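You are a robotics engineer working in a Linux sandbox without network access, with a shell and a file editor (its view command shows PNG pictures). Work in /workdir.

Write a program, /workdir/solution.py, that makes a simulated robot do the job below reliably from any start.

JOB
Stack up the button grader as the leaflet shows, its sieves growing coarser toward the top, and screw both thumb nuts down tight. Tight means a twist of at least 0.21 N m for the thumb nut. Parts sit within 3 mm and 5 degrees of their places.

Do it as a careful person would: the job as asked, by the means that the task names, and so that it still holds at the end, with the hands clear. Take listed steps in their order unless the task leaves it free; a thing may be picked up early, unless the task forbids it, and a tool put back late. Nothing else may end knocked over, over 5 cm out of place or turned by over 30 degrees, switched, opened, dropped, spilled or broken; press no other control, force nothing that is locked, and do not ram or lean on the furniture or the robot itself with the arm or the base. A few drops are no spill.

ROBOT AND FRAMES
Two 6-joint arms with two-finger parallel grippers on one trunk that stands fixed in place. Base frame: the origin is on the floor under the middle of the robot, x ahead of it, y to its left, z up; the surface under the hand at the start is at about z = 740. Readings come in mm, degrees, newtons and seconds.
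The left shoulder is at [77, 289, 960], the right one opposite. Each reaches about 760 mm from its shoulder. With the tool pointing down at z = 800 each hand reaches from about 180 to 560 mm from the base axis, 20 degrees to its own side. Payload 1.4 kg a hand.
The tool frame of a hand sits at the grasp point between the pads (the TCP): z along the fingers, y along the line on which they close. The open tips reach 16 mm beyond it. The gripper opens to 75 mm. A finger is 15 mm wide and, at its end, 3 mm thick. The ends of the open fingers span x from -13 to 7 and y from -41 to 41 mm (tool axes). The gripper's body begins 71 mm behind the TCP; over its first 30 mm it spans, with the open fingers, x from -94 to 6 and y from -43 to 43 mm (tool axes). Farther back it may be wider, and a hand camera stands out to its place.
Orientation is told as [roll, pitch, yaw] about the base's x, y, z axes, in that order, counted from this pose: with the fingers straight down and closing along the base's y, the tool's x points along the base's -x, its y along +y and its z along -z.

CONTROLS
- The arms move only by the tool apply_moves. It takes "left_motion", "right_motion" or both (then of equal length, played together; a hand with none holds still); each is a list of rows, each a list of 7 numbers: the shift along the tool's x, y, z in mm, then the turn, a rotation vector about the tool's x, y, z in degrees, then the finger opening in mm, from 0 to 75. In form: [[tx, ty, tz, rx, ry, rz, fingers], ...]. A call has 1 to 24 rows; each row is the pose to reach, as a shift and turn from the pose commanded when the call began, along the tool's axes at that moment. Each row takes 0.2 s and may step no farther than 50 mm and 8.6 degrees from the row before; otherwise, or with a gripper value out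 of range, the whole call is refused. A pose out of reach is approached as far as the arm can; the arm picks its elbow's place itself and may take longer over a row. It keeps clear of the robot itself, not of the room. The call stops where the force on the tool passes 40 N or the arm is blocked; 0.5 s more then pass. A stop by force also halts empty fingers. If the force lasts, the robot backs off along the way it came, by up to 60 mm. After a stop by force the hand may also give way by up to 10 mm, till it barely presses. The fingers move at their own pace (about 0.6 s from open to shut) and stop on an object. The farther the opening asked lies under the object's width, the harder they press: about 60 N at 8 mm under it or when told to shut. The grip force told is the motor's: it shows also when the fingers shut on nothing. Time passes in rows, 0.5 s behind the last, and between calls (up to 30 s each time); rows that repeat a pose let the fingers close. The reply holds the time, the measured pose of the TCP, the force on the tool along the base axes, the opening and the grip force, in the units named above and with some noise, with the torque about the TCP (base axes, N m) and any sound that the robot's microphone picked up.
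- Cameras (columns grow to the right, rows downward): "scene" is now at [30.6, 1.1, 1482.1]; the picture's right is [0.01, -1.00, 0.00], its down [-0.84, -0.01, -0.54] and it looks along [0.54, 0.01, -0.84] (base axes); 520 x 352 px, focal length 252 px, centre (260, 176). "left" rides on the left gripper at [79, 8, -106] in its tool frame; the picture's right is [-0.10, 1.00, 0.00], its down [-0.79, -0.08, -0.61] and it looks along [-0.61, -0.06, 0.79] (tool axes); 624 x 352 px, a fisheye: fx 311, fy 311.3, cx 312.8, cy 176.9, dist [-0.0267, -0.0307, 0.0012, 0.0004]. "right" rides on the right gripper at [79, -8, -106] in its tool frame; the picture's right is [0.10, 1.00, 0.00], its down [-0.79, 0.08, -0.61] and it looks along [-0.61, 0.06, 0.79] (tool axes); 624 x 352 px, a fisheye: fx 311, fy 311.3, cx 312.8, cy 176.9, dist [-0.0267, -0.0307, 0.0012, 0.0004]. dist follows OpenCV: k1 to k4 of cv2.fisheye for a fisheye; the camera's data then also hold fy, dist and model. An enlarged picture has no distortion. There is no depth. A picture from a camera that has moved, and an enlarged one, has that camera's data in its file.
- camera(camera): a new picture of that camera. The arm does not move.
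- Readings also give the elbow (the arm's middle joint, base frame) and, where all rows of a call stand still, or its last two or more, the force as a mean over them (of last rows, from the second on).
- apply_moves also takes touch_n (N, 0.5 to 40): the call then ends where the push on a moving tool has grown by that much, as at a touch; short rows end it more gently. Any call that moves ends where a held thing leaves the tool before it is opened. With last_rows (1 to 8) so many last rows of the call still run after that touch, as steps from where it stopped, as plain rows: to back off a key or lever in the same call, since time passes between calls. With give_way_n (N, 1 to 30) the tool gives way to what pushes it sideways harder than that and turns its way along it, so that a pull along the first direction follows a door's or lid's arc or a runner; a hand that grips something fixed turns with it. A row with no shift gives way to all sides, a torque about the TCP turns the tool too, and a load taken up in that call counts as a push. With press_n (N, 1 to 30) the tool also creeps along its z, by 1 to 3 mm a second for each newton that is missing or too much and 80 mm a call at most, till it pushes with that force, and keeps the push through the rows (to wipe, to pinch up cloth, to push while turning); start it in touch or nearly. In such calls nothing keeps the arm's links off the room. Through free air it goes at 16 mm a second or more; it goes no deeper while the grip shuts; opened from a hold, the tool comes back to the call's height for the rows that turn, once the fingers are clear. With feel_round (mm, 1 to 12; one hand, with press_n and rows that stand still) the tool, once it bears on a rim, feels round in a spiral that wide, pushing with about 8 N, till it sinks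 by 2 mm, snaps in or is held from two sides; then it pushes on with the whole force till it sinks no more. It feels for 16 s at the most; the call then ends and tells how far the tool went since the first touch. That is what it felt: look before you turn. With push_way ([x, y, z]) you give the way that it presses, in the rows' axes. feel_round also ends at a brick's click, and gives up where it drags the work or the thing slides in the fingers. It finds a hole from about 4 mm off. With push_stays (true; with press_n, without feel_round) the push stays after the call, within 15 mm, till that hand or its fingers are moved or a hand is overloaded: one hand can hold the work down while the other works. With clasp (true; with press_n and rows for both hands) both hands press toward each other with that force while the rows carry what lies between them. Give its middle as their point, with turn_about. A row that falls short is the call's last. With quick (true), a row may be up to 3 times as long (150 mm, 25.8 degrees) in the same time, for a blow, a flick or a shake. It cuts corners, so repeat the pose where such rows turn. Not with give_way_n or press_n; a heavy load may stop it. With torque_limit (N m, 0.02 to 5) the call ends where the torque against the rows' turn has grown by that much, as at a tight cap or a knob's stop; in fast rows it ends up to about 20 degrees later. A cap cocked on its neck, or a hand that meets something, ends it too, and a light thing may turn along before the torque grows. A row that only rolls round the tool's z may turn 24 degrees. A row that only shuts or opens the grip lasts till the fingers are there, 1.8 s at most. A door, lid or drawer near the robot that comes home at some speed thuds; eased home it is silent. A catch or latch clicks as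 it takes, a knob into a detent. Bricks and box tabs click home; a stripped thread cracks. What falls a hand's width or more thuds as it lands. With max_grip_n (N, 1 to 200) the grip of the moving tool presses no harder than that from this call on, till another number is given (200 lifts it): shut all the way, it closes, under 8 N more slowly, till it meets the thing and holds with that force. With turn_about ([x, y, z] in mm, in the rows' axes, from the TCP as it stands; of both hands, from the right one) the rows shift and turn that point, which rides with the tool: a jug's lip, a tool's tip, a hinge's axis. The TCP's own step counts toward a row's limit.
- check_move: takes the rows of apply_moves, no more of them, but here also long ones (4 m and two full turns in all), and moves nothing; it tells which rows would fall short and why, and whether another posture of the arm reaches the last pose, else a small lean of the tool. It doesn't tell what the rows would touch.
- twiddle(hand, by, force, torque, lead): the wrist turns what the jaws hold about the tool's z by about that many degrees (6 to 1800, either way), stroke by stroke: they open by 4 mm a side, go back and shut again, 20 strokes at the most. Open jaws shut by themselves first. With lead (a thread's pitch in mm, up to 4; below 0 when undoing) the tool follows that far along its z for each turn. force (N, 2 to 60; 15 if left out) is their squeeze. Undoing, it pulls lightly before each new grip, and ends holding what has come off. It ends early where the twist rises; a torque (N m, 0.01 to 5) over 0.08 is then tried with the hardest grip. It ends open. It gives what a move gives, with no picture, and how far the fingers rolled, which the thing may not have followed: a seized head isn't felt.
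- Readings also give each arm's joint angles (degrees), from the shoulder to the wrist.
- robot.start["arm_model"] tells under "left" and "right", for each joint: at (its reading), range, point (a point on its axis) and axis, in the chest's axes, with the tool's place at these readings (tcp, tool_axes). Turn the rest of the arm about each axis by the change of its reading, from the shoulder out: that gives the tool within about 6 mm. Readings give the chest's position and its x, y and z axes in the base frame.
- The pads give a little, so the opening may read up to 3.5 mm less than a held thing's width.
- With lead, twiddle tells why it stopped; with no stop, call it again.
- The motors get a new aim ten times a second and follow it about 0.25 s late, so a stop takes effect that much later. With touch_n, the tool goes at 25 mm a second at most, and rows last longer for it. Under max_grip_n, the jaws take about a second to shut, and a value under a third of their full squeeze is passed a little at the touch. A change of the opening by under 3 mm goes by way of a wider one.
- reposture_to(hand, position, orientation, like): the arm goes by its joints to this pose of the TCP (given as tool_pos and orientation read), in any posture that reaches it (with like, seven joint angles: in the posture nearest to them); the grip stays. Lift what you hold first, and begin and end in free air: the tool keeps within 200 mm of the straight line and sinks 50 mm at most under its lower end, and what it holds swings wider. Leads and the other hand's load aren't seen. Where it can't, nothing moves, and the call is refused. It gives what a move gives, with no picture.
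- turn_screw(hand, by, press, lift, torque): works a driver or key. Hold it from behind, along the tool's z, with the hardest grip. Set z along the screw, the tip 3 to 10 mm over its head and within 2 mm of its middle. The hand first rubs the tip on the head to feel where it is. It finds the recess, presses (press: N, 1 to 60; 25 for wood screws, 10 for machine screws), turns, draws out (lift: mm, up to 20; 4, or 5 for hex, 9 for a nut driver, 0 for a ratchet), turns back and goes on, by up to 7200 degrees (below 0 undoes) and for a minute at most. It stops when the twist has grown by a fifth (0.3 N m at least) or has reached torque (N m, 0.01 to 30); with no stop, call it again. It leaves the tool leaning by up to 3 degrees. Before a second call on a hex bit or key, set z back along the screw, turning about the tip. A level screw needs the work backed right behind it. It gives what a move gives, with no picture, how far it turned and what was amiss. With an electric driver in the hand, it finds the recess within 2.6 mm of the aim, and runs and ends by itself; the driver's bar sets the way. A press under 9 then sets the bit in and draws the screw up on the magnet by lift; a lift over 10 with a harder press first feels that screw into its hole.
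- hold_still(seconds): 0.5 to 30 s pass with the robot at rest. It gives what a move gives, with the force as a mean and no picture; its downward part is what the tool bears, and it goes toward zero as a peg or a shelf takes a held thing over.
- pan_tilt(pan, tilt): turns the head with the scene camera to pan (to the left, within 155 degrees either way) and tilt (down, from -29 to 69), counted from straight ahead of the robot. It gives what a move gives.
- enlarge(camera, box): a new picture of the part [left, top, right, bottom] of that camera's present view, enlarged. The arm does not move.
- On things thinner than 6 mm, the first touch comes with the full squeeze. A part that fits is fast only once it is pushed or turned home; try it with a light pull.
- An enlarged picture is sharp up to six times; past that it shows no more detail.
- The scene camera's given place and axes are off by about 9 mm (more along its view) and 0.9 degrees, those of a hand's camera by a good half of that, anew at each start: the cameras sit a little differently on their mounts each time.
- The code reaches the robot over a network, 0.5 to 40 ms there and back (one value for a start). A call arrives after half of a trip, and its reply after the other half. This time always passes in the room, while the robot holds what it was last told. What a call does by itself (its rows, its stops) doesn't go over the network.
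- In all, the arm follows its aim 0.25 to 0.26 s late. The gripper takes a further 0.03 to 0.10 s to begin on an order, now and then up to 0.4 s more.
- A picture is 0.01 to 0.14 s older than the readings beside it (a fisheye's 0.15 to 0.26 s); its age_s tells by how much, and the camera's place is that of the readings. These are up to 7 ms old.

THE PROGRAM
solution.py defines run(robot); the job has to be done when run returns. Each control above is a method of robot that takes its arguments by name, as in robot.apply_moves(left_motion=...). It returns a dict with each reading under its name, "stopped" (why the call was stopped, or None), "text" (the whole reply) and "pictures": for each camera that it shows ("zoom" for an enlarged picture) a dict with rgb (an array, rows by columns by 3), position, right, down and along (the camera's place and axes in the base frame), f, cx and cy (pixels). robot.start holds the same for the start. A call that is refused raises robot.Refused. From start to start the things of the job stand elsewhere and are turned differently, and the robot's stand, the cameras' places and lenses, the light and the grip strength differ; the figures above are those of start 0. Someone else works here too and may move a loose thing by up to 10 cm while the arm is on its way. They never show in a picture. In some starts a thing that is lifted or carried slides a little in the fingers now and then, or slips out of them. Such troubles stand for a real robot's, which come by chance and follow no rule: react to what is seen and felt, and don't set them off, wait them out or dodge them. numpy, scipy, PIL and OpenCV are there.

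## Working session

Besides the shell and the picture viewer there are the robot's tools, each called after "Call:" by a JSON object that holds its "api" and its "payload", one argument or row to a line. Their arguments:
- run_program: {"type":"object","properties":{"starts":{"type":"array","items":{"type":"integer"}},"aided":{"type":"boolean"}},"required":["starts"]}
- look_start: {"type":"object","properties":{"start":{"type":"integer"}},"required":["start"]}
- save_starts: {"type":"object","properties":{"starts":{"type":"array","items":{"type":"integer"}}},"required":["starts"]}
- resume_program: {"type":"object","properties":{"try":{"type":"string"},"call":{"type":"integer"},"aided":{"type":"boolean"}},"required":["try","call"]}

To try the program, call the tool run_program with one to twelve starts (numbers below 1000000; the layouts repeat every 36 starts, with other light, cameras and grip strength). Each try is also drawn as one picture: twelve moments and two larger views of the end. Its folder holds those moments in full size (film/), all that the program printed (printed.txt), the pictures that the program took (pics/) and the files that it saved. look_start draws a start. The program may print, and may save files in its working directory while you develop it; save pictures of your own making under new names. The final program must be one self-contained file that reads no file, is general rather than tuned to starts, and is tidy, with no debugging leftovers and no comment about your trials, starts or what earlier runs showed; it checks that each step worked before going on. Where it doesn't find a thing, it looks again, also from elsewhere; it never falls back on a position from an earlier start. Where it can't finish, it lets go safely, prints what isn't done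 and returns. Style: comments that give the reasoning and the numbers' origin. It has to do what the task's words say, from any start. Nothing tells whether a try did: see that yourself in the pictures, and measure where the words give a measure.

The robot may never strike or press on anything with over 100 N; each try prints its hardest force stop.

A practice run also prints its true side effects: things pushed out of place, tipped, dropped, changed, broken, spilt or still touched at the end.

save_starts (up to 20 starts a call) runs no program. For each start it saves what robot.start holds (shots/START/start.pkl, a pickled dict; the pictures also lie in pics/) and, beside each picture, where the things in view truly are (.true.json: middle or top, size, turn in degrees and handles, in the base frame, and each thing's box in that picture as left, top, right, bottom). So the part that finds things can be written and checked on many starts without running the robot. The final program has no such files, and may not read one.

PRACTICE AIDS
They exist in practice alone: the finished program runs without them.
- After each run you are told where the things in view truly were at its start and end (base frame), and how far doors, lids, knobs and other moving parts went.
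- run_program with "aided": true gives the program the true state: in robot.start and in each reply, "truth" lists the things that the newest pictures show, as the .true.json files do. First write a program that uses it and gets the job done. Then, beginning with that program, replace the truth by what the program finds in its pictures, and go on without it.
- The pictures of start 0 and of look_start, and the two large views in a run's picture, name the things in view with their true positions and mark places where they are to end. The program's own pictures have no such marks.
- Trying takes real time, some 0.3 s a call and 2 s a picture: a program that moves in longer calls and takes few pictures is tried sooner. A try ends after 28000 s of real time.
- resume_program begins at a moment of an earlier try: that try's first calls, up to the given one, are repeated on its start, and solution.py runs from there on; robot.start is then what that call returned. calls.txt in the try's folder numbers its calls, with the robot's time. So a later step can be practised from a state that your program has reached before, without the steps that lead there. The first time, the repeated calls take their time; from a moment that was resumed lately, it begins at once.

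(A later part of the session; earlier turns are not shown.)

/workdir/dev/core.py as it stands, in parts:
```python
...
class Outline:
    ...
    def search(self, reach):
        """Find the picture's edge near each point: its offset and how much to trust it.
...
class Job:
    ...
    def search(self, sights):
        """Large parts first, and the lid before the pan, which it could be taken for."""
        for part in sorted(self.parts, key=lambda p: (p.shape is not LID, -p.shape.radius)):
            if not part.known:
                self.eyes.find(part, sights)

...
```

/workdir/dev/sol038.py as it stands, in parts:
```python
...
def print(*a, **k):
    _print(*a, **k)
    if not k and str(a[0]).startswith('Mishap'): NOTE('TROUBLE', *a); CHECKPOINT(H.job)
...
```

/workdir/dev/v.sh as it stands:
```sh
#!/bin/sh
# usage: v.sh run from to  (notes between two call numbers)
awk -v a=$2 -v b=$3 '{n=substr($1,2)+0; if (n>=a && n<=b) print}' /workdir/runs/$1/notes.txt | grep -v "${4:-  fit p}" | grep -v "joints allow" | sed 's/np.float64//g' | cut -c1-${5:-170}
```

Call:
{"api": "run_program", "payload": {
  "starts": [232,220,225,227,218,221,224,226,228,231],
  "aided": true
}}

```text
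start 232: the program ran to its end; ended at 1392 s after 893 calls; force stops 0; side effects: none; picture: runs/038_start232/film.png
truly, at the start (base frame, mm): grader base middle [532.0, 110.0, 828.0], turned -177.0 degrees; catch pan middle [326.0, -106.0, 755.0], turned -97.0 degrees; pink sieve middle [615.0, 270.0, 755.0], turned -83.0 degrees; teal sieve middle [486.0, -91.0, 755.0], turned -91.0 degrees; orange sieve middle [340.0, 231.0, 755.0], turned -88.0 degrees; purple sieve middle [608.0, -104.0, 755.0], turned 96.0 degrees; grader lid middle [457.0, 270.0, 757.0], turned -89.0 degrees; clamp bar middle [392.0, 75.0, 746.0], turned -87.0 degrees; collar middle [651.0, 53.0, 745.0], turned -95.0 degrees; collar middle [321.0, -204.0, 745.0], turned 35.0 degrees; thumb nut middle [299.0, -7.0, 750.0], turned -133.0 degrees; thumb nut middle [409.0, -201.0, 750.0], turned -53.0 degrees; teal box left front ear middle [354.0, -271.0, 741.0], turned to -0.0 degrees (shut 90.0, open 0.0); teal box left side middle [443.0, -271.0, 741.0], turned to 0.0 degrees (shut 90.0, open 0.0); blue t-shirt middle [399.0, 510.0, 762.0], its own corners (two of the hem, then the upper outer ends) [[373.0, 526.0, 741.0], [416.0, 478.0, 776.0], [413.0, 430.0, 773.0], [363.0, 611.0, 746.0]], the middle of its top edge [502.0, 448.0, 744.0], 25% lying open; teal box inner wall middle [305.0, -400.0, 741.0], turned to -0.0 degrees (shut 90.0, open 0.0)
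truly, at the end (base frame, mm): grader base middle [533.0, 110.0, 828.0], turned -177.0 degrees; catch pan middle [532.0, 110.0, 770.0], turned -58.0 degrees; pink sieve middle [532.0, 111.0, 794.0], turned -114.0 degrees; teal sieve middle [533.0, 112.0, 818.0], turned -84.0 degrees; orange sieve middle [533.0, 111.0, 842.0], turned -63.0 degrees; purple sieve middle [533.0, 111.0, 866.0], turned 113.0 degrees; grader lid middle [532.0, 111.0, 892.0], turned -98.0 degrees; clamp bar middle [533.0, 111.0, 891.0], turned 3.0 degrees; collar middle [466.0, 107.0, 902.0], turned -80.0 degrees; collar middle [600.0, 114.0, 902.0], turned 71.0 degrees; thumb nut middle [599.0, 114.0, 918.0], turned 85.0 degrees; thumb nut middle [466.0, 107.0, 917.0], turned 105.0 degrees; teal box inner wall middle [305.0, -400.0, 741.0], turned to -0.0 degrees (shut 90.0, open 0.0); teal box wall top middle [331.0, -400.0, 741.0], turned to -0.0 degrees (shut 90.0, open 0.0); blue t-shirt middle [399.0, 510.0, 762.0], its own corners (two of the hem, then the upper outer ends) [[373.0, 526.0, 741.0], [416.0, 478.0, 776.0], [413.0, 430.0, 773.0], [363.0, 611.0, 746.0]], the middle of its top edge [502.0, 448.0, 744.0], 25% lying open; teal box front wall middle [356.0, -400.0, 741.0], turned to -0.0 degrees (shut 90.0, open 0.0)
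truly, parts that move: teal box left front ear turns from 90 (shut) to 0 (open) degrees: -0 at the start, -0 to -0 on the way, -0 at the end; teal box left side turns from 90 (shut) to 0 (open) degrees: 0 at the start, 0 to 0 on the way, 0 at the end; teal box inner wall turns from 90 (shut) to 0 (open) degrees: -0 at the start, -0 to -0 on the way, -0 at the end; teal box wall top turns from 90 (shut) to 0 (open) degrees: -0 at the start, -0 to -0 on the way, -0 at the end; teal box right front ear turns from 90 (shut) to 0 (open) degrees: -0 at the start, -0 to -0 on the way, -0 at the end; teal box front wall turns from 90 (shut) to 0 (open) degrees: -0 at the start, -0 to -0 on the way, -0 at the end; teal box left back ear turns from 90 (shut) to 0 (open) degrees: 0 at the start, 0 to 0 on the way, 0 at the end; teal box left lid wing turns from 90 (shut) to 0 (open) degrees: 0 at the start, 0 to 0 on the way, 0 at the end
Mishap: stress: clamp bar.
Mishap: stress: thumb nut.
The grader is stacked up and tight.

start 220: the program ran to its end; ended at 1596 s after 1005 calls; force stops 0; side effects: none; picture: runs/038_start220/film.png
truly, at the start (base frame, mm): grader base middle [575.0, 3.0, 828.0], turned 76.0 degrees; catch pan middle [348.0, -226.0, 755.0], turned -178.0 degrees; pink sieve middle [642.0, 210.0, 755.0], turned -98.0 degrees; teal sieve middle [472.0, -181.0, 755.0], turned -92.0 degrees; orange sieve middle [335.0, 216.0, 755.0], turned 30.0 degrees; purple sieve middle [626.0, -202.0, 755.0], turned 52.0 degrees; grader lid middle [475.0, 205.0, 757.0], turned -6.0 degrees; clamp bar middle [386.0, 46.0, 746.0], turned -81.0 degrees; collar middle [300.0, -90.0, 745.0], turned -26.0 degrees; collar middle [466.0,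 -58.0, 745.0], turned 144.0 degrees; thumb nut middle [355.0, -75.0, 750.0], turned 26.0 degrees; thumb nut middle [299.0, 79.0, 750.0], turned 53.0 degrees; teal box left front ear middle [354.0, -321.0, 741.0], turned to -0.0 degrees (shut 90.0, open 0.0); teal box left side middle [443.0, -321.0, 741.0], turned to 0.0 degrees (shut 90.0, open 0.0); teal box left back ear middle [529.0, -321.0, 741.0], turned to 0.0 degrees (shut 90.0, open 0.0); teal box inner wall middle [305.0, -450.0, 741.0], turned to -0.0 degrees (shut 90.0, open 0.0)
truly, at the end (base frame, mm): grader base middle [575.0, 3.0, 828.0], turned 75.0 degrees; catch pan middle [575.0, 3.0, 770.0], turned -105.0 degrees; pink sieve middle [575.0, 3.0, 794.0], turned -141.0 degrees; teal sieve middle [575.0, 4.0, 818.0], turned -69.0 degrees; orange sieve middle [575.0, 4.0, 842.0], turned 3.0 degrees; purple sieve middle [576.0, 3.0, 866.0], turned 92.0 degrees; grader lid middle [576.0, 4.0, 892.0], turned -16.0 degrees; clamp bar middle [576.0, 4.0, 891.0], turned -105.0 degrees; collar middle [593.0, 68.0, 902.0], turned 14.0 degrees; collar middle [558.0, -61.0, 902.0], turned 157.0 degrees; thumb nut middle [593.0, 68.0, 917.0], turned -154.0 degrees; thumb nut middle [558.0, -61.0, 917.0], turned 118.0 degrees; teal box inner wall middle [305.0, -450.0, 741.0], turned to -0.0 degrees (shut 90.0, open 0.0); teal box wall top middle [331.0, -450.0, 741.0], turned to -0.0 degrees (shut 90.0, open 0.0); teal box front wall middle [356.0, -450.0, 741.0], turned to -0.0 degrees (shut 90.0, open 0.0); blue t-shirt middle [399.0, 460.0, 762.0], its own corners (two of the hem, then the upper outer ends) [[373.0, 476.0, 741.0], [416.0, 428.0, 776.0], [413.0, 380.0, 773.0], [363.0, 561.0, 746.0]],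 the middle of its top edge [502.0, 398.0, 744.0], 25% lying open
truly, parts that move: teal box left front ear turns from 90 (shut) to 0 (open) degrees: -0 at the start, -0 to -0 on the way, -0 at the end; teal box left side turns from 90 (shut) to 0 (open) degrees: 0 at the start, 0 to 0 on the way, 0 at the end; teal box left back ear turns from 90 (shut) to 0 (open) degrees: 0 at the start, 0 to 0 on the way, 0 at the end; teal box inner wall turns from 90 (shut) to 0 (open) degrees: -0 at the start, -0 to -0 on the way, -0 at the end; teal box wall top turns from 90 (shut) to 0 (open) degrees: -0 at the start, -0 to -0 on the way, -0 at the end; teal box front wall turns from 90 (shut) to 0 (open) degrees: -0 at the start, -0 to -0 on the way, -0 at the end; teal box right front ear turns from 90 (shut) to 0 (open) degrees: -0 at the start, -0 to -0 on the way, -0 at the end; teal box left lid wing turns from 90 (shut) to 0 (open) degrees: 0 at the start, 0 to 0 on the way, 0 at the end
Mishap: stress: teal sieve.
Mishap: stress: collar.
The grader is stacked up and tight.

start 225: the program ran to its end; ended at 1657 s after 1042 calls; force stops 0; side effects: none; picture: runs/038_start225/film.png
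truly, at the start (base frame, mm): grader base middle [637.0, 93.0, 828.0], turned -178.0 degrees; catch pan middle [322.0, -164.0, 755.0], turned 11.0 degrees; pink sieve middle [666.0, 254.0, 755.0], turned -98.0 degrees; teal sieve middle [510.0, -149.0, 755.0], turned -89.0 degrees; orange sieve middle [373.0, 276.0, 755.0], turned -94.0 degrees; purple sieve middle [683.0, -162.0, 755.0], turned 93.0 degrees; grader lid middle [520.0, 239.0, 757.0], turned -81.0 degrees; clamp bar middle [468.0, 82.0, 746.0], turned -109.0 degrees; collar middle [461.0, -66.0, 745.0], turned -17.0 degrees; collar middle [370.0, -31.0, 745.0], turned 75.0 degrees; thumb nut middle [346.0, 152.0, 750.0], turned 7.0 degrees; thumb nut middle [315.0, 41.0, 750.0], turned -123.0 degrees; teal box left front ear middle [404.0, -271.0, 741.0], turned to -0.0 degrees (shut 90.0, open 0.0); teal box left side middle [493.0, -271.0, 741.0], turned to 0.0 degrees (shut 90.0, open 0.0); blue t-shirt middle [449.0, 511.0, 762.0], its own corners (two of the hem, then the upper outer ends) [[422.0, 526.0, 741.0], [466.0, 478.0, 776.0], [463.0, 430.0, 773.0], [413.0, 611.0, 746.0]], the middle of its top edge [552.0, 448.0, 744.0], 25% lying open; teal box inner wall middle [355.0, -400.0, 741.0], turned to -0.0 degrees (shut 90.0, open 0.0)
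truly, at the end (base frame, mm): grader base middle [614.0, 107.0, 828.0], turned -165.0 degrees; catch pan middle [615.0, 106.0, 770.0], turned 61.0 degrees; pink sieve middle [615.0, 107.0, 794.0], turned -107.0 degrees; teal sieve middle [615.0, 107.0, 818.0], turned -69.0 degrees; orange sieve middle [615.0, 108.0, 842.0], turned -118.0 degrees; purple sieve middle [615.0, 108.0, 866.0], turned 168.0 degrees; grader lid middle [615.0, 108.0, 892.0], turned -82.0 degrees; clamp bar middle [615.0, 107.0, 891.0], turned -165.0 degrees; collar middle [550.0, 89.0, 902.0], turned -8.0 degrees; collar middle [679.0, 124.0, 902.0], turned 127.0 degrees; thumb nut middle [550.0, 90.0, 917.0], turned 136.0 degrees; thumb nut middle [679.0, 124.0, 918.0], turned 119.0 degrees; teal box inner wall middle [355.0, -400.0, 741.0], turned to -0.0 degrees (shut 90.0, open 0.0); teal box wall top middle [381.0, -400.0, 741.0], turned to -0.0 degrees (shut 90.0, open 0.0); teal box right front ear middle [404.0, -529.0, 741.0], turned to -0.0 degrees (shut 90.0, open 0.0); teal box front wall middle [407.0, -400.0, 741.0], turned to -0.0 degrees (shut 90.0, open 0.0)
truly, parts that move: teal box left front ear turns from 90 (shut) to 0 (open) degrees: -0 at the start, -0 to -0 on the way, -0 at the end; teal box left side turns from 90 (shut) to 0 (open) degrees: 0 at the start, 0 to 0 on the way, 0 at the end; teal box inner wall turns from 90 (shut) to 0 (open) degrees: -0 at the start, -0 to -0 on the way, -0 at the end; teal box wall top turns from 90 (shut) to 0 (open) degrees: -0 at the start, -0 to -0 on the way, -0 at the end; teal box right front ear turns from 90 (shut) to 0 (open) degrees: -0 at the start, -0 to -0 on the way, -0 at the end; teal box front wall turns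 from 90 (shut) to 0 (open) degrees: -0 at the start, -0 to -0 on the way, -0 at the end; teal box left back ear turns from 90 (shut) to 0 (open) degrees: 0 at the start, 0 to 0 on the way, 0 at the end; teal box left lid wing turns from 90 (shut) to 0 (open) degrees: 0 at the start, 0 to 0 on the way, 0 at the end
Mishap: the clamp bar is not where it was seen.
Mishap: the teal sieve is not where it was seen.
Mishap: stress: orange sieve.
Mishap: stress: collar.
The grader is stacked up and tight.

start 227: the program ran to its end; ended at 1486 s after 943 calls; force stops 0; side effects: none; picture: runs/038_start227/film.png
truly, at the start (base frame, mm): grader base middle [561.0, -66.0, 828.0], turned -75.0 degrees; catch pan middle [304.0, -221.0, 755.0], turned 84.0 degrees; pink sieve middle [605.0, 113.0, 755.0], turned -108.0 degrees; teal sieve middle [465.0, -296.0, 755.0], turned -107.0 degrees; orange sieve middle [317.0, 136.0, 755.0], turned -9.0 degrees; purple sieve middle [608.0, -248.0, 755.0], turned -166.0 degrees; grader lid middle [468.0, 112.0, 757.0], turned -82.0 degrees; clamp bar middle [398.0, -107.0, 746.0], turned 93.0 degrees; collar middle [454.0, -33.0, 745.0], turned -16.0 degrees; collar middle [299.0, -332.0, 745.0], turned 119.0 degrees; thumb nut middle [339.0, 41.0, 750.0], turned 48.0 degrees; thumb nut middle [276.0, -42.0, 750.0], turned 71.0 degrees; blue t-shirt middle [399.0, 361.0, 762.0], its own corners (two of the hem, then the upper outer ends) [[372.0, 376.0, 741.0], [416.0, 328.0, 776.0], [413.0, 280.0, 773.0], [363.0, 461.0, 746.0]], the middle of its top edge [502.0, 298.0, 744.0], 25% lying open; teal box left front ear middle [354.0, -421.0, 741.0], turned to -0.0 degrees (shut 90.0, open 0.0);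 teal box left side middle [443.0, -421.0, 741.0], turned to 0.0 degrees (shut 90.0, open 0.0); teal box left back ear middle [529.0, -421.0, 741.0], turned to 0.0 degrees (shut 90.0, open 0.0)
truly, at the end (base frame, mm): grader base middle [542.0, -63.0, 828.0], turned -62.0 degrees; catch pan middle [542.0, -63.0, 770.0], turned 126.0 degrees; pink sieve middle [542.0, -64.0, 794.0], turned -112.0 degrees; teal sieve middle [541.0, -63.0, 818.0], turned -117.0 degrees; orange sieve middle [541.0, -64.0, 842.0], turned -76.0 degrees; purple sieve middle [541.0, -64.0, 866.0], turned -174.0 degrees; grader lid middle [541.0, -63.0, 892.0], turned -94.0 degrees; clamp bar middle [542.0, -63.0, 891.0], turned 118.0 degrees; collar middle [573.0, -123.0, 902.0], turned -73.0 degrees; collar middle [511.0, -5.0, 902.0], turned 88.0 degrees; thumb nut middle [511.0, -4.0, 918.0], turned -158.0 degrees; thumb nut middle [573.0, -123.0, 918.0], turned -175.0 degrees; teal box inner wall middle [305.0, -550.0, 741.0], turned to -0.0 degrees (shut 90.0, open 0.0); teal box wall top middle [331.0, -550.0, 741.0], turned to -0.0 degrees (shut 90.0, open 0.0); teal box left front ear middle [354.0, -421.0, 741.0], turned to -0.0 degrees (shut 90.0, open 0.0); teal box front wall middle [357.0, -550.0, 741.0], turned to -0.0 degrees (shut 90.0, open 0.0)
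truly, parts that move: teal box left front ear turns from 90 (shut) to 0 (open) degrees: -0 at the start, -0 to -0 on the way, -0 at the end; teal box left side turns from 90 (shut) to 0 (open) degrees: 0 at the start, 0 to 0 on the way, 0 at the end; teal box left back ear turns from 90 (shut) to 0 (open) degrees: 0 at the start, 0 to 0 on the way, 0 at the end; teal box inner wall turns from 90 (shut) to 0 (open) degrees: -0 at the start, -0 to -0 on the way, -0 at the end; teal box wall top turns from 90 (shut) to 0 (open) degrees: -0 at the start, -0 to -0 on the way, -0 at the end; teal box front wall turns from 90 (shut) to 0 (open) degrees: -0 at the start, -0 to -0 on the way, -0 at the end; teal box left lid wing turns from 90 (shut) to 0 (open) degrees: 0 at the start, 0 to 0 on the way, 0 at the end; teal box lid turns from 90 (shut) to 0 (open) degrees: -0 at the start, -0 to -0 on the way, -0 at the end
Mishap: stress: thumb nut.
Mishap: stress: thumb nut.
The grader is stacked up and tight.

start 218: the program ran to its end; ended at 1433 s after 873 calls; force stops 0; side effects: none; picture: runs/038_start218/film.png
truly, at the start (base frame, mm): grader base middle [510.0, 24.0, 828.0], turned -104.0 degrees; catch pan middle [333.0, -157.0, 755.0], turned 72.0 degrees; pink sieve middle [621.0, 213.0, 755.0], turned -98.0 degrees; teal sieve middle [471.0, -174.0, 755.0], turned -92.0 degrees; orange sieve middle [329.0, 177.0, 755.0], turned -98.0 degrees; purple sieve middle [625.0, -214.0, 755.0], turned 113.0 degrees; grader lid middle [467.0, 229.0, 757.0], turned -85.0 degrees; clamp bar middle [379.0, 14.0, 746.0], turned -95.0 degrees; collar middle [353.0, 300.0, 745.0], turned -91.0 degrees; collar middle [323.0, -1.0, 745.0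], turned -30.0 degrees; thumb nut middle [309.0, 55.0, 750.0], turned -85.0 degrees; thumb nut middle [298.0, -57.0, 750.0], turned -95.0 degrees; teal box left front ear middle [354.0, -321.0, 741.0], turned to -0.0 degrees (shut 90.0, open 0.0); blue t-shirt middle [399.0, 460.0, 762.0], its own corners (two of the hem, then the upper outer ends) [[373.0, 476.0, 741.0], [416.0, 428.0, 776.0], [413.0, 380.0, 773.0], [363.0, 561.0, 746.0]], the middle of its top edge [502.0, 398.0, 744.0], 25% lying open; teal box left side middle [443.0, -321.0, 741.0], turned to 0.0 degrees (shut 90.0, open 0.0)
truly, at the end (base frame, mm): grader base middle [510.0, 24.0, 828.0], turned -104.0 degrees; catch pan middle [510.0, 25.0, 770.0], turned 64.0 degrees; pink sieve middle [510.0, 24.0, 794.0], turned -154.0 degrees; teal sieve middle [510.0, 24.0, 818.0], turned -67.0 degrees; orange sieve middle [509.0, 24.0, 842.0], turned -164.0 degrees; purple sieve middle [509.0, 24.0, 866.0], turned 145.0 degrees; grader lid middle [510.0, 24.0, 892.0], turned -109.0 degrees; clamp bar middle [510.0, 24.0, 891.0], turned -104.0 degrees; collar middle [526.0, 89.0, 902.0], turned -112.0 degrees; collar middle [494.0, -41.0, 902.0], turned -56.0 degrees; thumb nut middle [494.0, -41.0, 917.0], turned 5.0 degrees; thumb nut middle [526.0, 89.0, 918.0], turned 149.0 degrees; teal box inner wall middle [305.0, -450.0, 741.0], turned to -0.0 degrees (shut 90.0, open 0.0); teal box wall top middle [331.0, -450.0, 741.0], turned to -0.0 degrees (shut 90.0, open 0.0); teal box front wall middle [356.0, -450.0, 741.0], turned to -0.0 degrees (shut 90.0, open 0.0); blue t-shirt middle [399.0, 460.0, 762.0], its own corners (two of the hem, then the upper outer ends) [[373.0, 476.0, 741.0], [416.0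, 428.0, 776.0], [413.0, 380.0, 773.0], [363.0, 561.0, 746.0]], the middle of its top edge [502.0, 398.0, 744.0], 25% lying open
truly, parts that move: teal box left front ear turns from 90 (shut) to 0 (open) degrees: -0 at the start, -0 to -0 on the way, -0 at the end; teal box left side turns from 90 (shut) to 0 (open) degrees: 0 at the start, 0 to 0 on the way, 0 at the end; teal box inner wall turns from 90 (shut) to 0 (open) degrees: -0 at the start, -0 to -0 on the way, -0 at the end; teal box wall top turns from 90 (shut) to 0 (open) degrees: -0 at the start, -0 to -0 on the way, -0 at the end; teal box front wall turns from 90 (shut) to 0 (open) degrees: -0 at the start, -0 to -0 on the way, -0 at the end; teal box right front ear turns from 90 (shut) to 0 (open) degrees: -0 at the start, -0 to -0 on the way, -0 at the end; teal box left back ear turns from 90 (shut) to 0 (open) degrees: 0 at the start, 0 to 0 on the way, 0 at the end; teal box left lid wing turns from 90 (shut) to 0 (open) degrees: 0 at the start, 0 to 0 on the way, 0 at the end
Mishap: the purple sieve is not where it was seen.
Mishap: stress: lid.
Mishap: stress: thumb nut.
The grader is stacked up and tight.

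start 221: the program ran to its end; ended at 1453 s after 908 calls; force stops 0; side effects: none; picture: runs/038_start221/film.png
truly, at the start (base frame, mm): grader base middle [477.0, 118.0, 828.0], turned -97.0 degrees; catch pan middle [273.0, -113.0, 755.0], turned -153.0 degrees; pink sieve middle [584.0, 307.0, 755.0], turned 148.0 degrees; teal sieve middle [424.0, -86.0, 755.0], turned -86.0 degrees; orange sieve middle [254.0, 270.0, 755.0], turned -86.0 degrees; purple sieve middle [581.0, -136.0, 755.0], turned 8.0 degrees; grader lid middle [390.0, 314.0, 757.0], turned -102.0 degrees; clamp bar middle [606.0, 94.0, 746.0], turned -96.0 degrees; collar middle [266.0, 181.0, 745.0], turned 64.0 degrees; collar middle [260.0, 78.0, 745.0], turned 6.0 degrees; thumb nut middle [345.0, 220.0, 750.0], turned 20.0 degrees; thumb nut middle [265.0, -11.0, 750.0], turned 21.0 degrees; teal box left front ear middle [304.0, -221.0, 741.0], turned to -0.0 degrees (shut 90.0, open 0.0); teal box left side middle [393.0, -221.0, 741.0], turned to 0.0 degrees (shut 90.0, open 0.0); teal box left back ear middle [479.0, -221.0, 741.0], turned to 0.0 degrees (shut 90.0, open 0.0); teal box wall top middle [281.0, -350.0, 741.0], turned to -0.0 degrees (shut 90.0, open 0.0)
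truly, at the end (base frame, mm): grader base middle [476.0, 118.0, 828.0], turned -97.0 degrees; catch pan middle [476.0, 119.0, 770.0], turned -115.0 degrees; pink sieve middle [476.0, 119.0, 794.0], turned 76.0 degrees; teal sieve middle [476.0, 118.0, 818.0], turned -104.0 degrees; orange sieve middle [476.0, 118.0, 842.0], turned 150.0 degrees; purple sieve middle [476.0, 118.0, 866.0], turned 37.0 degrees; grader lid middle [477.0, 118.0, 892.0], turned -126.0 degrees; clamp bar middle [477.0, 118.0, 891.0], turned -97.0 degrees; collar middle [485.0, 184.0, 902.0], turned 164.0 degrees; collar middle [468.0, 51.0, 902.0], turned 45.0 degrees; thumb nut middle [485.0, 185.0, 918.0], turned -157.0 degrees; thumb nut middle [468.0, 52.0, 917.0], turned -173.0 degrees; teal box right front ear middle [304.0, -479.0, 741.0], turned to -0.0 degrees (shut 90.0, open 0.0); orange button case middle [285.0, -585.0, 750.0], turned -86.0 degrees; blue t-shirt middle [349.0, 560.0, 762.0], its own corners (two of the hem, then the upper outer ends) [[323.0, 576.0, 741.0], [366.0, 528.0, 776.0], [363.0, 480.0, 773.0], [313.0, 661.0, 746.0]], the middle of its top edge [452.0, 498.0, 744.0], 25% lying open; teal box inner wall middle [255.0, -350.0, 741.0], turned to -0.0 degrees (shut 90.0, open 0.0)
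truly, parts that move: teal box left front ear turns from 90 (shut) to 0 (open) degrees: -0 at the start, -0 to -0 on the way, -0 at the end; teal box left side turns from 90 (shut) to 0 (open) degrees: 0 at the start, 0 to 0 on the way, 0 at the end; teal box left back ear turns from 90 (shut) to 0 (open) degrees: 0 at the start, 0 to 0 on the way, 0 at the end; teal box wall top turns from 90 (shut) to 0 (open) degrees: -0 at the start, -0 to -0 on the way, -0 at the end; teal box right front ear turns from 90 (shut) to 0 (open) degrees: -0 at the start, -0 to -0 on the way, -0 at the end; teal box inner wall turns from 90 (shut) to 0 (open) degrees: -0 at the start, -0 to -0 on the way, -0 at the end; teal box front wall turns from 90 (shut) to 0 (open) degrees: -0 at the start, -0 to -0 on the way, -0 at the end; teal box left lid wing turns from 90 (shut) to 0 (open) degrees: 0 at the start, 0 to 0 on the way, 0 at the end
Mishap: stress: clamp bar.
Mishap: stress: thumb nut.
The grader is stacked up and tight.

start 224: the program ran to its end; ended at 1397 s after 888 calls; force stops 1, the hardest at 40 N; side effects: none; picture: runs/038_start224/film.png
truly, at the start (base frame, mm): grader base middle [526.0, 106.0, 828.0], turned -17.0 degrees; catch pan middle [337.0, -100.0, 755.0], turned 90.0 degrees; pink sieve middle [615.0, 283.0, 755.0], turned 27.0 degrees; teal sieve middle [473.0, -160.0, 755.0], turned -106.0 degrees; orange sieve middle [308.0, 266.0, 755.0], turned 88.0 degrees; purple sieve middle [623.0, -126.0, 755.0], turned 101.0 degrees; grader lid middle [450.0, 258.0, 757.0], turned -174.0 degrees; clamp bar middle [374.0, 92.0, 746.0], turned -79.0 degrees; collar middle [481.0, -24.0, 745.0], turned 135.0 degrees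; collar middle [619.0, -14.0, 745.0], turned -40.0 degrees; thumb nut middle [274.0, -14.0, 750.0], turned -106.0 degrees; thumb nut middle [305.0, 169.0, 750.0], turned 4.0 degrees; teal box left front ear middle [354.0, -271.0, 741.0], turned to -0.0 degrees (shut 90.0, open 0.0); teal box left side middle [443.0, -271.0, 741.0], turned to 0.0 degrees (shut 90.0, open 0.0); blue t-shirt middle [399.0, 510.0, 762.0], its own corners (two of the hem, then the upper outer ends) [[373.0, 526.0, 741.0], [416.0, 478.0, 776.0], [413.0, 430.0, 773.0], [363.0, 611.0, 746.0]], the middle of its top edge [502.0, 448.0, 744.0], 25% lying open; teal box inner wall middle [305.0, -400.0, 741.0], turned to -0.0 degrees (shut 90.0, open 0.0)
truly, at the end (base frame, mm): grader base middle [526.0, 107.0, 828.0], turned -16.0 degrees; catch pan middle [526.0, 107.0, 770.0], turned 133.0 degrees; pink sieve middle [526.0, 108.0, 794.0], turned -14.0 degrees; teal sieve middle [526.0, 108.0, 818.0], turned -112.0 degrees; orange sieve middle [526.0, 108.0, 842.0], turned 125.0 degrees; purple sieve middle [526.0, 108.0, 866.0], turned 125.0 degrees; grader lid middle [526.0, 107.0, 892.0], turned 169.0 degrees; clamp bar middle [526.0, 106.0, 891.0], turned -17.0 degrees; collar middle [591.0, 87.0, 902.0], turned 147.0 degrees; collar middle [462.0, 124.0, 902.0], turned -25.0 degrees; thumb nut middle [591.0, 88.0, 918.0], turned 120.0 degrees; thumb nut middle [462.0, 125.0, 917.0], turned 168.0 degrees; teal box inner wall middle [305.0, -400.0, 741.0], turned to -0.0 degrees (shut 90.0, open 0.0); teal box wall top middle [331.0, -400.0, 741.0], turned to -0.0 degrees (shut 90.0, open 0.0); teal box right front ear middle [354.0, -529.0, 741.0], turned to -0.0 degrees (shut 90.0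, open 0.0); blue t-shirt middle [399.0, 510.0, 762.0], its own corners (two of the hem, then the upper outer ends) [[373.0, 526.0, 741.0], [416.0, 478.0, 776.0], [413.0, 430.0, 773.0], [363.0, 611.0, 746.0]], the middle of its top edge [502.0, 448.0, 744.0], 25% lying open
truly, parts that move: teal box left front ear turns from 90 (shut) to 0 (open) degrees: -0 at the start, -0 to -0 on the way, -0 at the end; teal box left side turns from 90 (shut) to 0 (open) degrees: 0 at the start, 0 to 0 on the way, 0 at the end; teal box inner wall turns from 90 (shut) to 0 (open) degrees: -0 at the start, -0 to -0 on the way, -0 at the end; teal box wall top turns from 90 (shut) to 0 (open) degrees: -0 at the start, -0 to -0 on the way, -0 at the end; teal box right front ear turns from 90 (shut) to 0 (open) degrees: -0 at the start, -0 to -0 on the way, -0 at the end; teal box front wall turns from 90 (shut) to 0 (open) degrees: -0 at the start, -0 to -0 on the way, -0 at the end; teal box left back ear turns from 90 (shut) to 0 (open) degrees: 0 at the start, 0 to 0 on the way, 0 at the end; teal box left lid wing turns from 90 (shut) to 0 (open) degrees: 0 at the start, 0 to 0 on the way, 0 at the end
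Mishap: stress: teal sieve.
Mishap: stress: orange sieve.
Mishap: the left arm stopped: stopped in row 9 (left hand): the force on the tool passed its limit at 40 N (the readings are from after the stop); the commanded pose is now the measured one.
The grader is stacked up and tight.

start 226: the program ran to its end; ended at 1474 s after 941 calls; force stops 0; side effects: none; picture: runs/038_start226/film.png
truly, at the start (base frame, mm): grader base middle [529.0, 77.0, 828.0], turned 94.0 degrees; catch pan middle [251.0, -114.0, 755.0], turned 120.0 degrees; pink sieve middle [588.0, 259.0, 755.0], turned -98.0 degrees; teal sieve middle [406.0, -140.0, 755.0], turned -75.0 degrees; orange sieve middle [289.0, 253.0, 755.0], turned -112.0 degrees; purple sieve middle [578.0, -99.0, 755.0], turned 22.0 degrees; grader lid middle [420.0, 260.0, 757.0], turned -90.0 degrees; clamp bar middle [380.0, 73.0, 746.0], turned -45.0 degrees; collar middle [500.0, 341.0, 745.0], turned -40.0 degrees; collar middle [240.0, 79.0, 745.0], turned 62.0 degrees; thumb nut middle [240.0, 150.0, 750.0], turned -154.0 degrees; thumb nut middle [255.0, -11.0, 750.0], turned -95.0 degrees; teal box left front ear middle [304.0, -271.0, 741.0], turned to -0.0 degrees (shut 90.0, open 0.0); teal box left side middle [393.0, -271.0, 741.0], turned to 0.0 degrees (shut 90.0, open 0.0); blue t-shirt middle [349.0, 510.0, 762.0], its own corners (two of the hem, then the upper outer ends) [[323.0, 526.0, 741.0], [366.0, 478.0, 776.0], [363.0, 430.0, 773.0], [313.0, 611.0, 746.0]], the middle of its top edge [452.0, 448.0, 744.0], 25% lying open; teal box left back ear middle [479.0, -271.0, 741.0], turned to 0.0 degrees (shut 90.0, open 0.0)
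truly, at the end (base frame, mm): grader base middle [529.0, 77.0, 828.0], turned 94.0 degrees; catch pan middle [529.0, 77.0, 770.0], turned -106.0 degrees; pink sieve middle [529.0, 76.0, 794.0], turned -163.0 degrees; teal sieve middle [528.0, 76.0, 818.0], turned -70.0 degrees; orange sieve middle [528.0, 77.0, 842.0], turned 142.0 degrees; purple sieve middle [528.0, 77.0, 866.0], turned 51.0 degrees; grader lid middle [529.0, 77.0, 892.0], turned -106.0 degrees; clamp bar middle [529.0, 77.0, 891.0], turned -86.0 degrees; collar middle [534.0, 10.0, 902.0], turned -144.0 degrees; collar middle [523.0, 143.0, 902.0], turned 132.0 degrees; thumb nut middle [524.0, 144.0, 918.0], turned 102.0 degrees; thumb nut middle [534.0, 10.0, 917.0], turned 90.0 degrees; teal box inner wall middle [255.0, -400.0, 741.0], turned to -0.0 degrees (shut 90.0, open 0.0); blue t-shirt middle [349.0, 510.0, 762.0], its own corners (two of the hem, then the upper outer ends) [[323.0, 526.0, 741.0], [366.0, 478.0, 776.0], [363.0, 430.0, 773.0], [313.0, 611.0, 746.0]], the middle of its top edge [452.0, 448.0, 744.0], 25% lying open; teal box wall top middle [281.0, -400.0, 741.0], turned to -0.0 degrees (shut 90.0, open 0.0); teal box front wall middle [306.0, -400.0, 741.0], turned to -0.0 degrees (shut 90.0, open 0.0)
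truly, parts that move: teal box left front ear turns from 90 (shut) to 0 (open) degrees: -0 at the start, -0 to -0 on the way, -0 at the end; teal box left side turns from 90 (shut) to 0 (open) degrees: 0 at the start, 0 to 0 on the way, 0 at the end; teal box left back ear turns from 90 (shut) to 0 (open) degrees: 0 at the start, 0 to 0 on the way, 0 at the end; teal box inner wall turns from 90 (shut) to 0 (open) degrees: -0 at the start, -0 to -0 on the way, -0 at the end; teal box wall top turns from 90 (shut) to 0 (open) degrees: -0 at the start, -0 to -0 on the way, -0 at the end; teal box right front ear turns from 90 (shut) to 0 (open) degrees: -0 at the start, -0 to -0 on the way, -0 at the end; teal box front wall turns from 90 (shut) to 0 (open) degrees: -0 at the start, -0 to -0 on the way, -0 at the end; teal box left lid wing turns from 90 (shut) to 0 (open) degrees: 0 at the start, 0 to 0 on the way, 0 at the end
Mishap: the left arm stopped: stopped in row 7 (left hand): the held thing left the tool; the commanded pose is now the measured one.
Mishap: the left arm fell short of a pose.
Mishap: stress: collar.
Mishap: stress: thumb nut.
The grader is stacked up and tight.

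start 228: the program ran to its end; ended at 1509 s after 917 calls; force stops 0; side effects: none; picture: runs/038_start228/film.png
truly, at the start (base frame, mm): grader base middle [515.0, -25.0, 828.0], turned -90.0 degrees; catch pan middle [338.0, -202.0, 755.0], turned -65.0 degrees; pink sieve middle [604.0, 172.0, 755.0], turned -84.0 degrees; teal sieve middle [472.0, -249.0, 755.0], turned -91.0 degrees; orange sieve middle [319.0, 173.0, 755.0], turned 41.0 degrees; purple sieve middle [606.0, -209.0, 755.0], turned -72.0 degrees; grader lid middle [480.0, 169.0, 757.0], turned -91.0 degrees; clamp bar middle [398.0, -28.0, 746.0], turned 103.0 degrees; collar middle [623.0, -97.0, 745.0], turned -99.0 degrees; collar middle [324.0, -92.0, 745.0], turned 167.0 degrees; thumb nut middle [294.0, 34.0, 750.0], turned 151.0 degrees; thumb nut middle [341.0, -304.0, 750.0], turned 5.0 degrees; teal box left front ear middle [354.0, -371.0, 741.0], turned to -0.0 degrees (shut 90.0, open 0.0); teal box left side middle [443.0, -371.0, 741.0], turned to 0.0 degrees (shut 90.0, open 0.0); teal box left back ear middle [529.0, -371.0, 741.0], turned to 0.0 degrees (shut 90.0, open 0.0); blue t-shirt middle [399.0, 411.0, 762.0], its own corners (two of the hem, then the upper outer ends) [[372.0, 426.0, 741.0], [416.0, 378.0, 776.0], [413.0, 330.0, 773.0], [363.0, 511.0, 746.0]], the middle of its top edge [502.0, 348.0, 744.0], 25% lying open
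truly, at the end (base frame, mm): grader base middle [515.0, -25.0, 828.0], turned -90.0 degrees; catch pan middle [516.0, -25.0, 770.0], turned -63.0 degrees; pink sieve middle [515.0, -25.0, 794.0], turned -133.0 degrees; teal sieve middle [515.0, -25.0, 818.0], turned -41.0 degrees; orange sieve middle [514.0, -25.0, 842.0], turned 28.0 degrees; purple sieve middle [515.0, -25.0, 866.0], turned -39.0 degrees; grader lid middle [515.0, -24.0, 892.0], turned -107.0 degrees; clamp bar middle [516.0, -25.0, 891.0], turned 90.0 degrees; collar middle [516.0, -92.0, 902.0], turned -129.0 degrees; collar middle [516.0, 42.0, 902.0], turned -175.0 degrees; thumb nut middle [515.0, 42.0, 918.0], turned 2.0 degrees; thumb nut middle [516.0, -92.0, 917.0], turned -170.0 degrees; teal box inner wall middle [305.0, -500.0, 741.0], turned to -0.0 degrees (shut 90.0, open 0.0); teal box wall top middle [331.0, -500.0, 741.0], turned to -0.0 degrees (shut 90.0, open 0.0); teal box front wall middle [357.0, -500.0, 741.0], turned to -0.0 degrees (shut 90.0, open 0.0); blue t-shirt middle [399.0, 411.0, 762.0], its own corners (two of the hem, then the upper outer ends) [[372.0, 426.0, 741.0], [416.0, 378.0, 776.0], [413.0, 330.0, 773.0], [363.0, 511.0, 746.0]], the middle of its top edge [502.0, 348.0, 744.0], 25% lying open
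truly, parts that move: teal box left front ear turns from 90 (shut) to 0 (open) degrees: -0 at the start, -0 to -0 on the way, -0 at the end; teal box left side turns from 90 (shut) to 0 (open) degrees: 0 at the start, 0 to 0 on the way, 0 at the end; teal box left back ear turns from 90 (shut) to 0 (open) degrees: 0 at the start, 0 to 0 on the way, 0 at the end; teal box inner wall turns from 90 (shut) to 0 (open) degrees: -0 at the start, -0 to -0 on the way, -0 at the end; teal box wall top turns from 90 (shut) to 0 (open) degrees: -0 at the start, -0 to -0 on the way, -0 at the end; teal box front wall turns from 90 (shut) to 0 (open) degrees: -0 at the start, -0 to -0 on the way, -0 at the end; teal box left lid wing turns from 90 (shut) to 0 (open) degrees: 0 at the start, 0 to 0 on the way, 0 at the end
Mishap: stress: lid.
Mishap: stress: collar.
The grader is stacked up and tight.

start 231: the program ran to its end; ended at 1430 s after 947 calls; force stops 0; side effects: none; picture: runs/038_start231/film.png
truly, at the start (base frame, mm): grader base middle [589.0, 57.0, 828.0], turned 54.0 degrees; catch pan middle [372.0, -141.0, 755.0], turned -162.0 degrees; pink sieve middle [659.0, 256.0, 755.0], turned -70.0 degrees; teal sieve middle [528.0, -115.0, 755.0], turned -94.0 degrees; orange sieve middle [381.0, 263.0, 755.0], turned -95.0 degrees; purple sieve middle [662.0, -172.0, 755.0], turned -69.0 degrees; grader lid middle [528.0, 254.0, 757.0], turned -90.0 degrees; clamp bar middle [445.0, 75.0, 746.0], turned -90.0 degrees; collar middle [332.0, 20.0, 745.0], turned -75.0 degrees; collar middle [392.0, 113.0, 745.0], turned 142.0 degrees; thumb nut middle [344.0, 171.0, 750.0], turned 137.0 degrees; thumb nut middle [385.0, -6.0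, 750.0], turned 138.0 degrees; teal box inner wall middle [355.0, -400.0, 741.0], turned to -0.0 degrees (shut 90.0, open 0.0); teal box wall top middle [381.0, -400.0, 741.0], turned to -0.0 degrees (shut 90.0, open 0.0); teal box front wall middle [407.0, -400.0, 741.0], turned to -0.0 degrees (shut 90.0, open 0.0); teal box right front ear middle [404.0, -529.0, 741.0], turned to -0.0 degrees (shut 90.0, open 0.0)
truly, at the end (base frame, mm): grader base middle [589.0, 57.0, 828.0], turned 54.0 degrees; catch pan middle [589.0, 58.0, 770.0], turned -98.0 degrees; pink sieve middle [589.0, 58.0, 794.0], turned -55.0 degrees; teal sieve middle [588.0, 58.0, 818.0], turned -62.0 degrees; orange sieve middle [588.0, 58.0, 842.0], turned -77.0 degrees; purple sieve middle [588.0, 58.0, 866.0], turned -51.0 degrees; grader lid middle [588.0, 57.0, 892.0], turned -113.0 degrees; clamp bar middle [589.0, 56.0, 891.0], turned -126.0 degrees; collar middle [628.0, 111.0, 902.0], turned -38.0 degrees; collar middle [550.0, 2.0, 902.0], turned 136.0 degrees; thumb nut middle [550.0, 3.0, 918.0], turned -88.0 degrees; thumb nut middle [628.0, 111.0, 918.0], turned -9.0 degrees; teal box inner wall middle [355.0, -400.0, 741.0], turned to -0.0 degrees (shut 90.0, open 0.0); teal box wall top middle [381.0, -400.0, 741.0], turned to -0.0 degrees (shut 90.0, open 0.0); teal box right front ear middle [404.0, -529.0, 741.0], turned to -0.0 degrees (shut 90.0, open 0.0); teal box front wall middle [407.0, -400.0, 741.0], turned to -0.0 degrees (shut 90.0, open 0.0)
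truly, parts that move: teal box inner wall turns from 90 (shut) to 0 (open) degrees: -0 at the start, -0 to -0 on the way, -0 at the end; teal box wall top turns from 90 (shut) to 0 (open) degrees: -0 at the start, -0 to -0 on the way, -0 at the end; teal box front wall turns from 90 (shut) to 0 (open) degrees: -0 at the start, -0 to -0 on the way, -0 at the end; teal box right front ear turns from 90 (shut) to 0 (open) degrees: -0 at the start, -0 to -0 on the way, -0 at the end; teal box left front ear turns from 90 (shut) to 0 (open) degrees: -0 at the start, -0 to -0 on the way, -0 at the end; teal box left side turns from 90 (shut) to 0 (open) degrees: 0 at the start, 0 to 0 on the way, 0 at the end; teal box left back ear turns from 90 (shut) to 0 (open) degrees: 0 at the start, 0 to 0 on the way, 0 at the end; teal box left lid wing turns from 90 (shut) to 0 (open) degrees: 0 at the start, 0 to 0 on the way, 0 at the end
Mishap: stress: lid.
Mishap: stress: thumb nut.
The grader is stacked up and tight.
```

```bash
cd /workdir
grep -h SEATSCORE runs/038_*/notes.txt | python3 -c "
import sys,re,collections,ast
E=collections.defaultdict(list);T=collections.defaultdict(list)
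for l in sys.stdin:
    m=re.search(r'SEATSCORE (.*) empty (\[.*\]) there (\[.*\])',l);E[m[1]].append(max(ast.literal_eval(m[2])));T[m[1]].append(max(ast.literal_eval(m[3])))
for k in E: print(k,'empty max',sorted(E[k])[-3:],'there min',sorted(T[k])[:3])
"; grep -h "SITS" runs/038_*/notes.txt | awk '{print $NF}' | sort | uniq -c; n=$(grep -m1 "TROUBLE.*force" runs/038_start224/notes.txt | sed 's/^\[\([0-9]*\).*/\1/'); dev/v.sh 038_start224 $((n-12)) $((n+12)) "fit p\|  err" 170 | head -40
```

```text
catch pan empty max [0.26, 0.28, 0.3] there min [0.85, 0.9, 0.91]
pink sieve empty max [0.3, 0.3, 0.3] there min [0.87, 0.88, 0.89]
teal sieve empty max [0.3, 0.3, 0.3] there min [0.86, 0.87, 0.88]
orange sieve empty max [0.3, 0.3, 0.3] there min [0.86, 0.88, 0.89]
purple sieve empty max [0.3, 0.3, 0.3] there min [0.89, 0.9, 0.91]
lid empty max [0.51, 0.64, 0.67] there min [0.95, 0.96, 0.96]
clamp bar empty max [0.34, 0.35, 0.45] there min [0.92, 0.93, 0.93]
collar empty max [0.3, 0.3, 0.3] there min [0.93, 0.93, 0.95]
thumb nut empty max [0.3, 0.3, 0.31] there min [0.7, 0.79, 0.79]
      3 False
     20 True
[312 460s] look release base! catc! pink teal oran purp lid coll [0.45 0.08 0.42]
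[313 463s] SEATED lid [0.45 0.08 0.  ] ca[0. 1.] pi[0. 0.] te[1. 1.] or[1. 1.] pu[0. 0.] li[0. 0.]
[317 471s] SEATSCORE lid empty [0.3] there [0.98]
[318 471s] CHECKPOINT 318
[318 471s] PICK clamp bar (0.89, 'left', 20, -79.33805646843602, 60, array([ 0., -0., -0.]))
[320 480s]   TEXT stopped in row 9 (left hand): the force on the tool passed its limit at 40 N (the readings are from after the stop); the commanded pose is now the measu
[321 481s] TROUBLE Mishap: the left arm stopped: stopped in row 9 (left hand): the force on the tool passed its limit at 40 N (the readings are from after the stop); the 
[321 481s] CHECKPOINT 321
[321 481s] PICK clamp bar (1.92, 'left', 41, -79.33805646843602, 60, array([ 0., -0., -0.]))
[325 486s] look pick clam coll thum False
[328 489s] look pick base clam coll thum! thum False
[329 492s]     landed [ 0.02 -0.03 -0.54 -0.16 -0.21  0.16]
[330 493s] gripped clamp bar 31.6 45.6
[333 496s] look pick base clam oran coll thum! thum False
```

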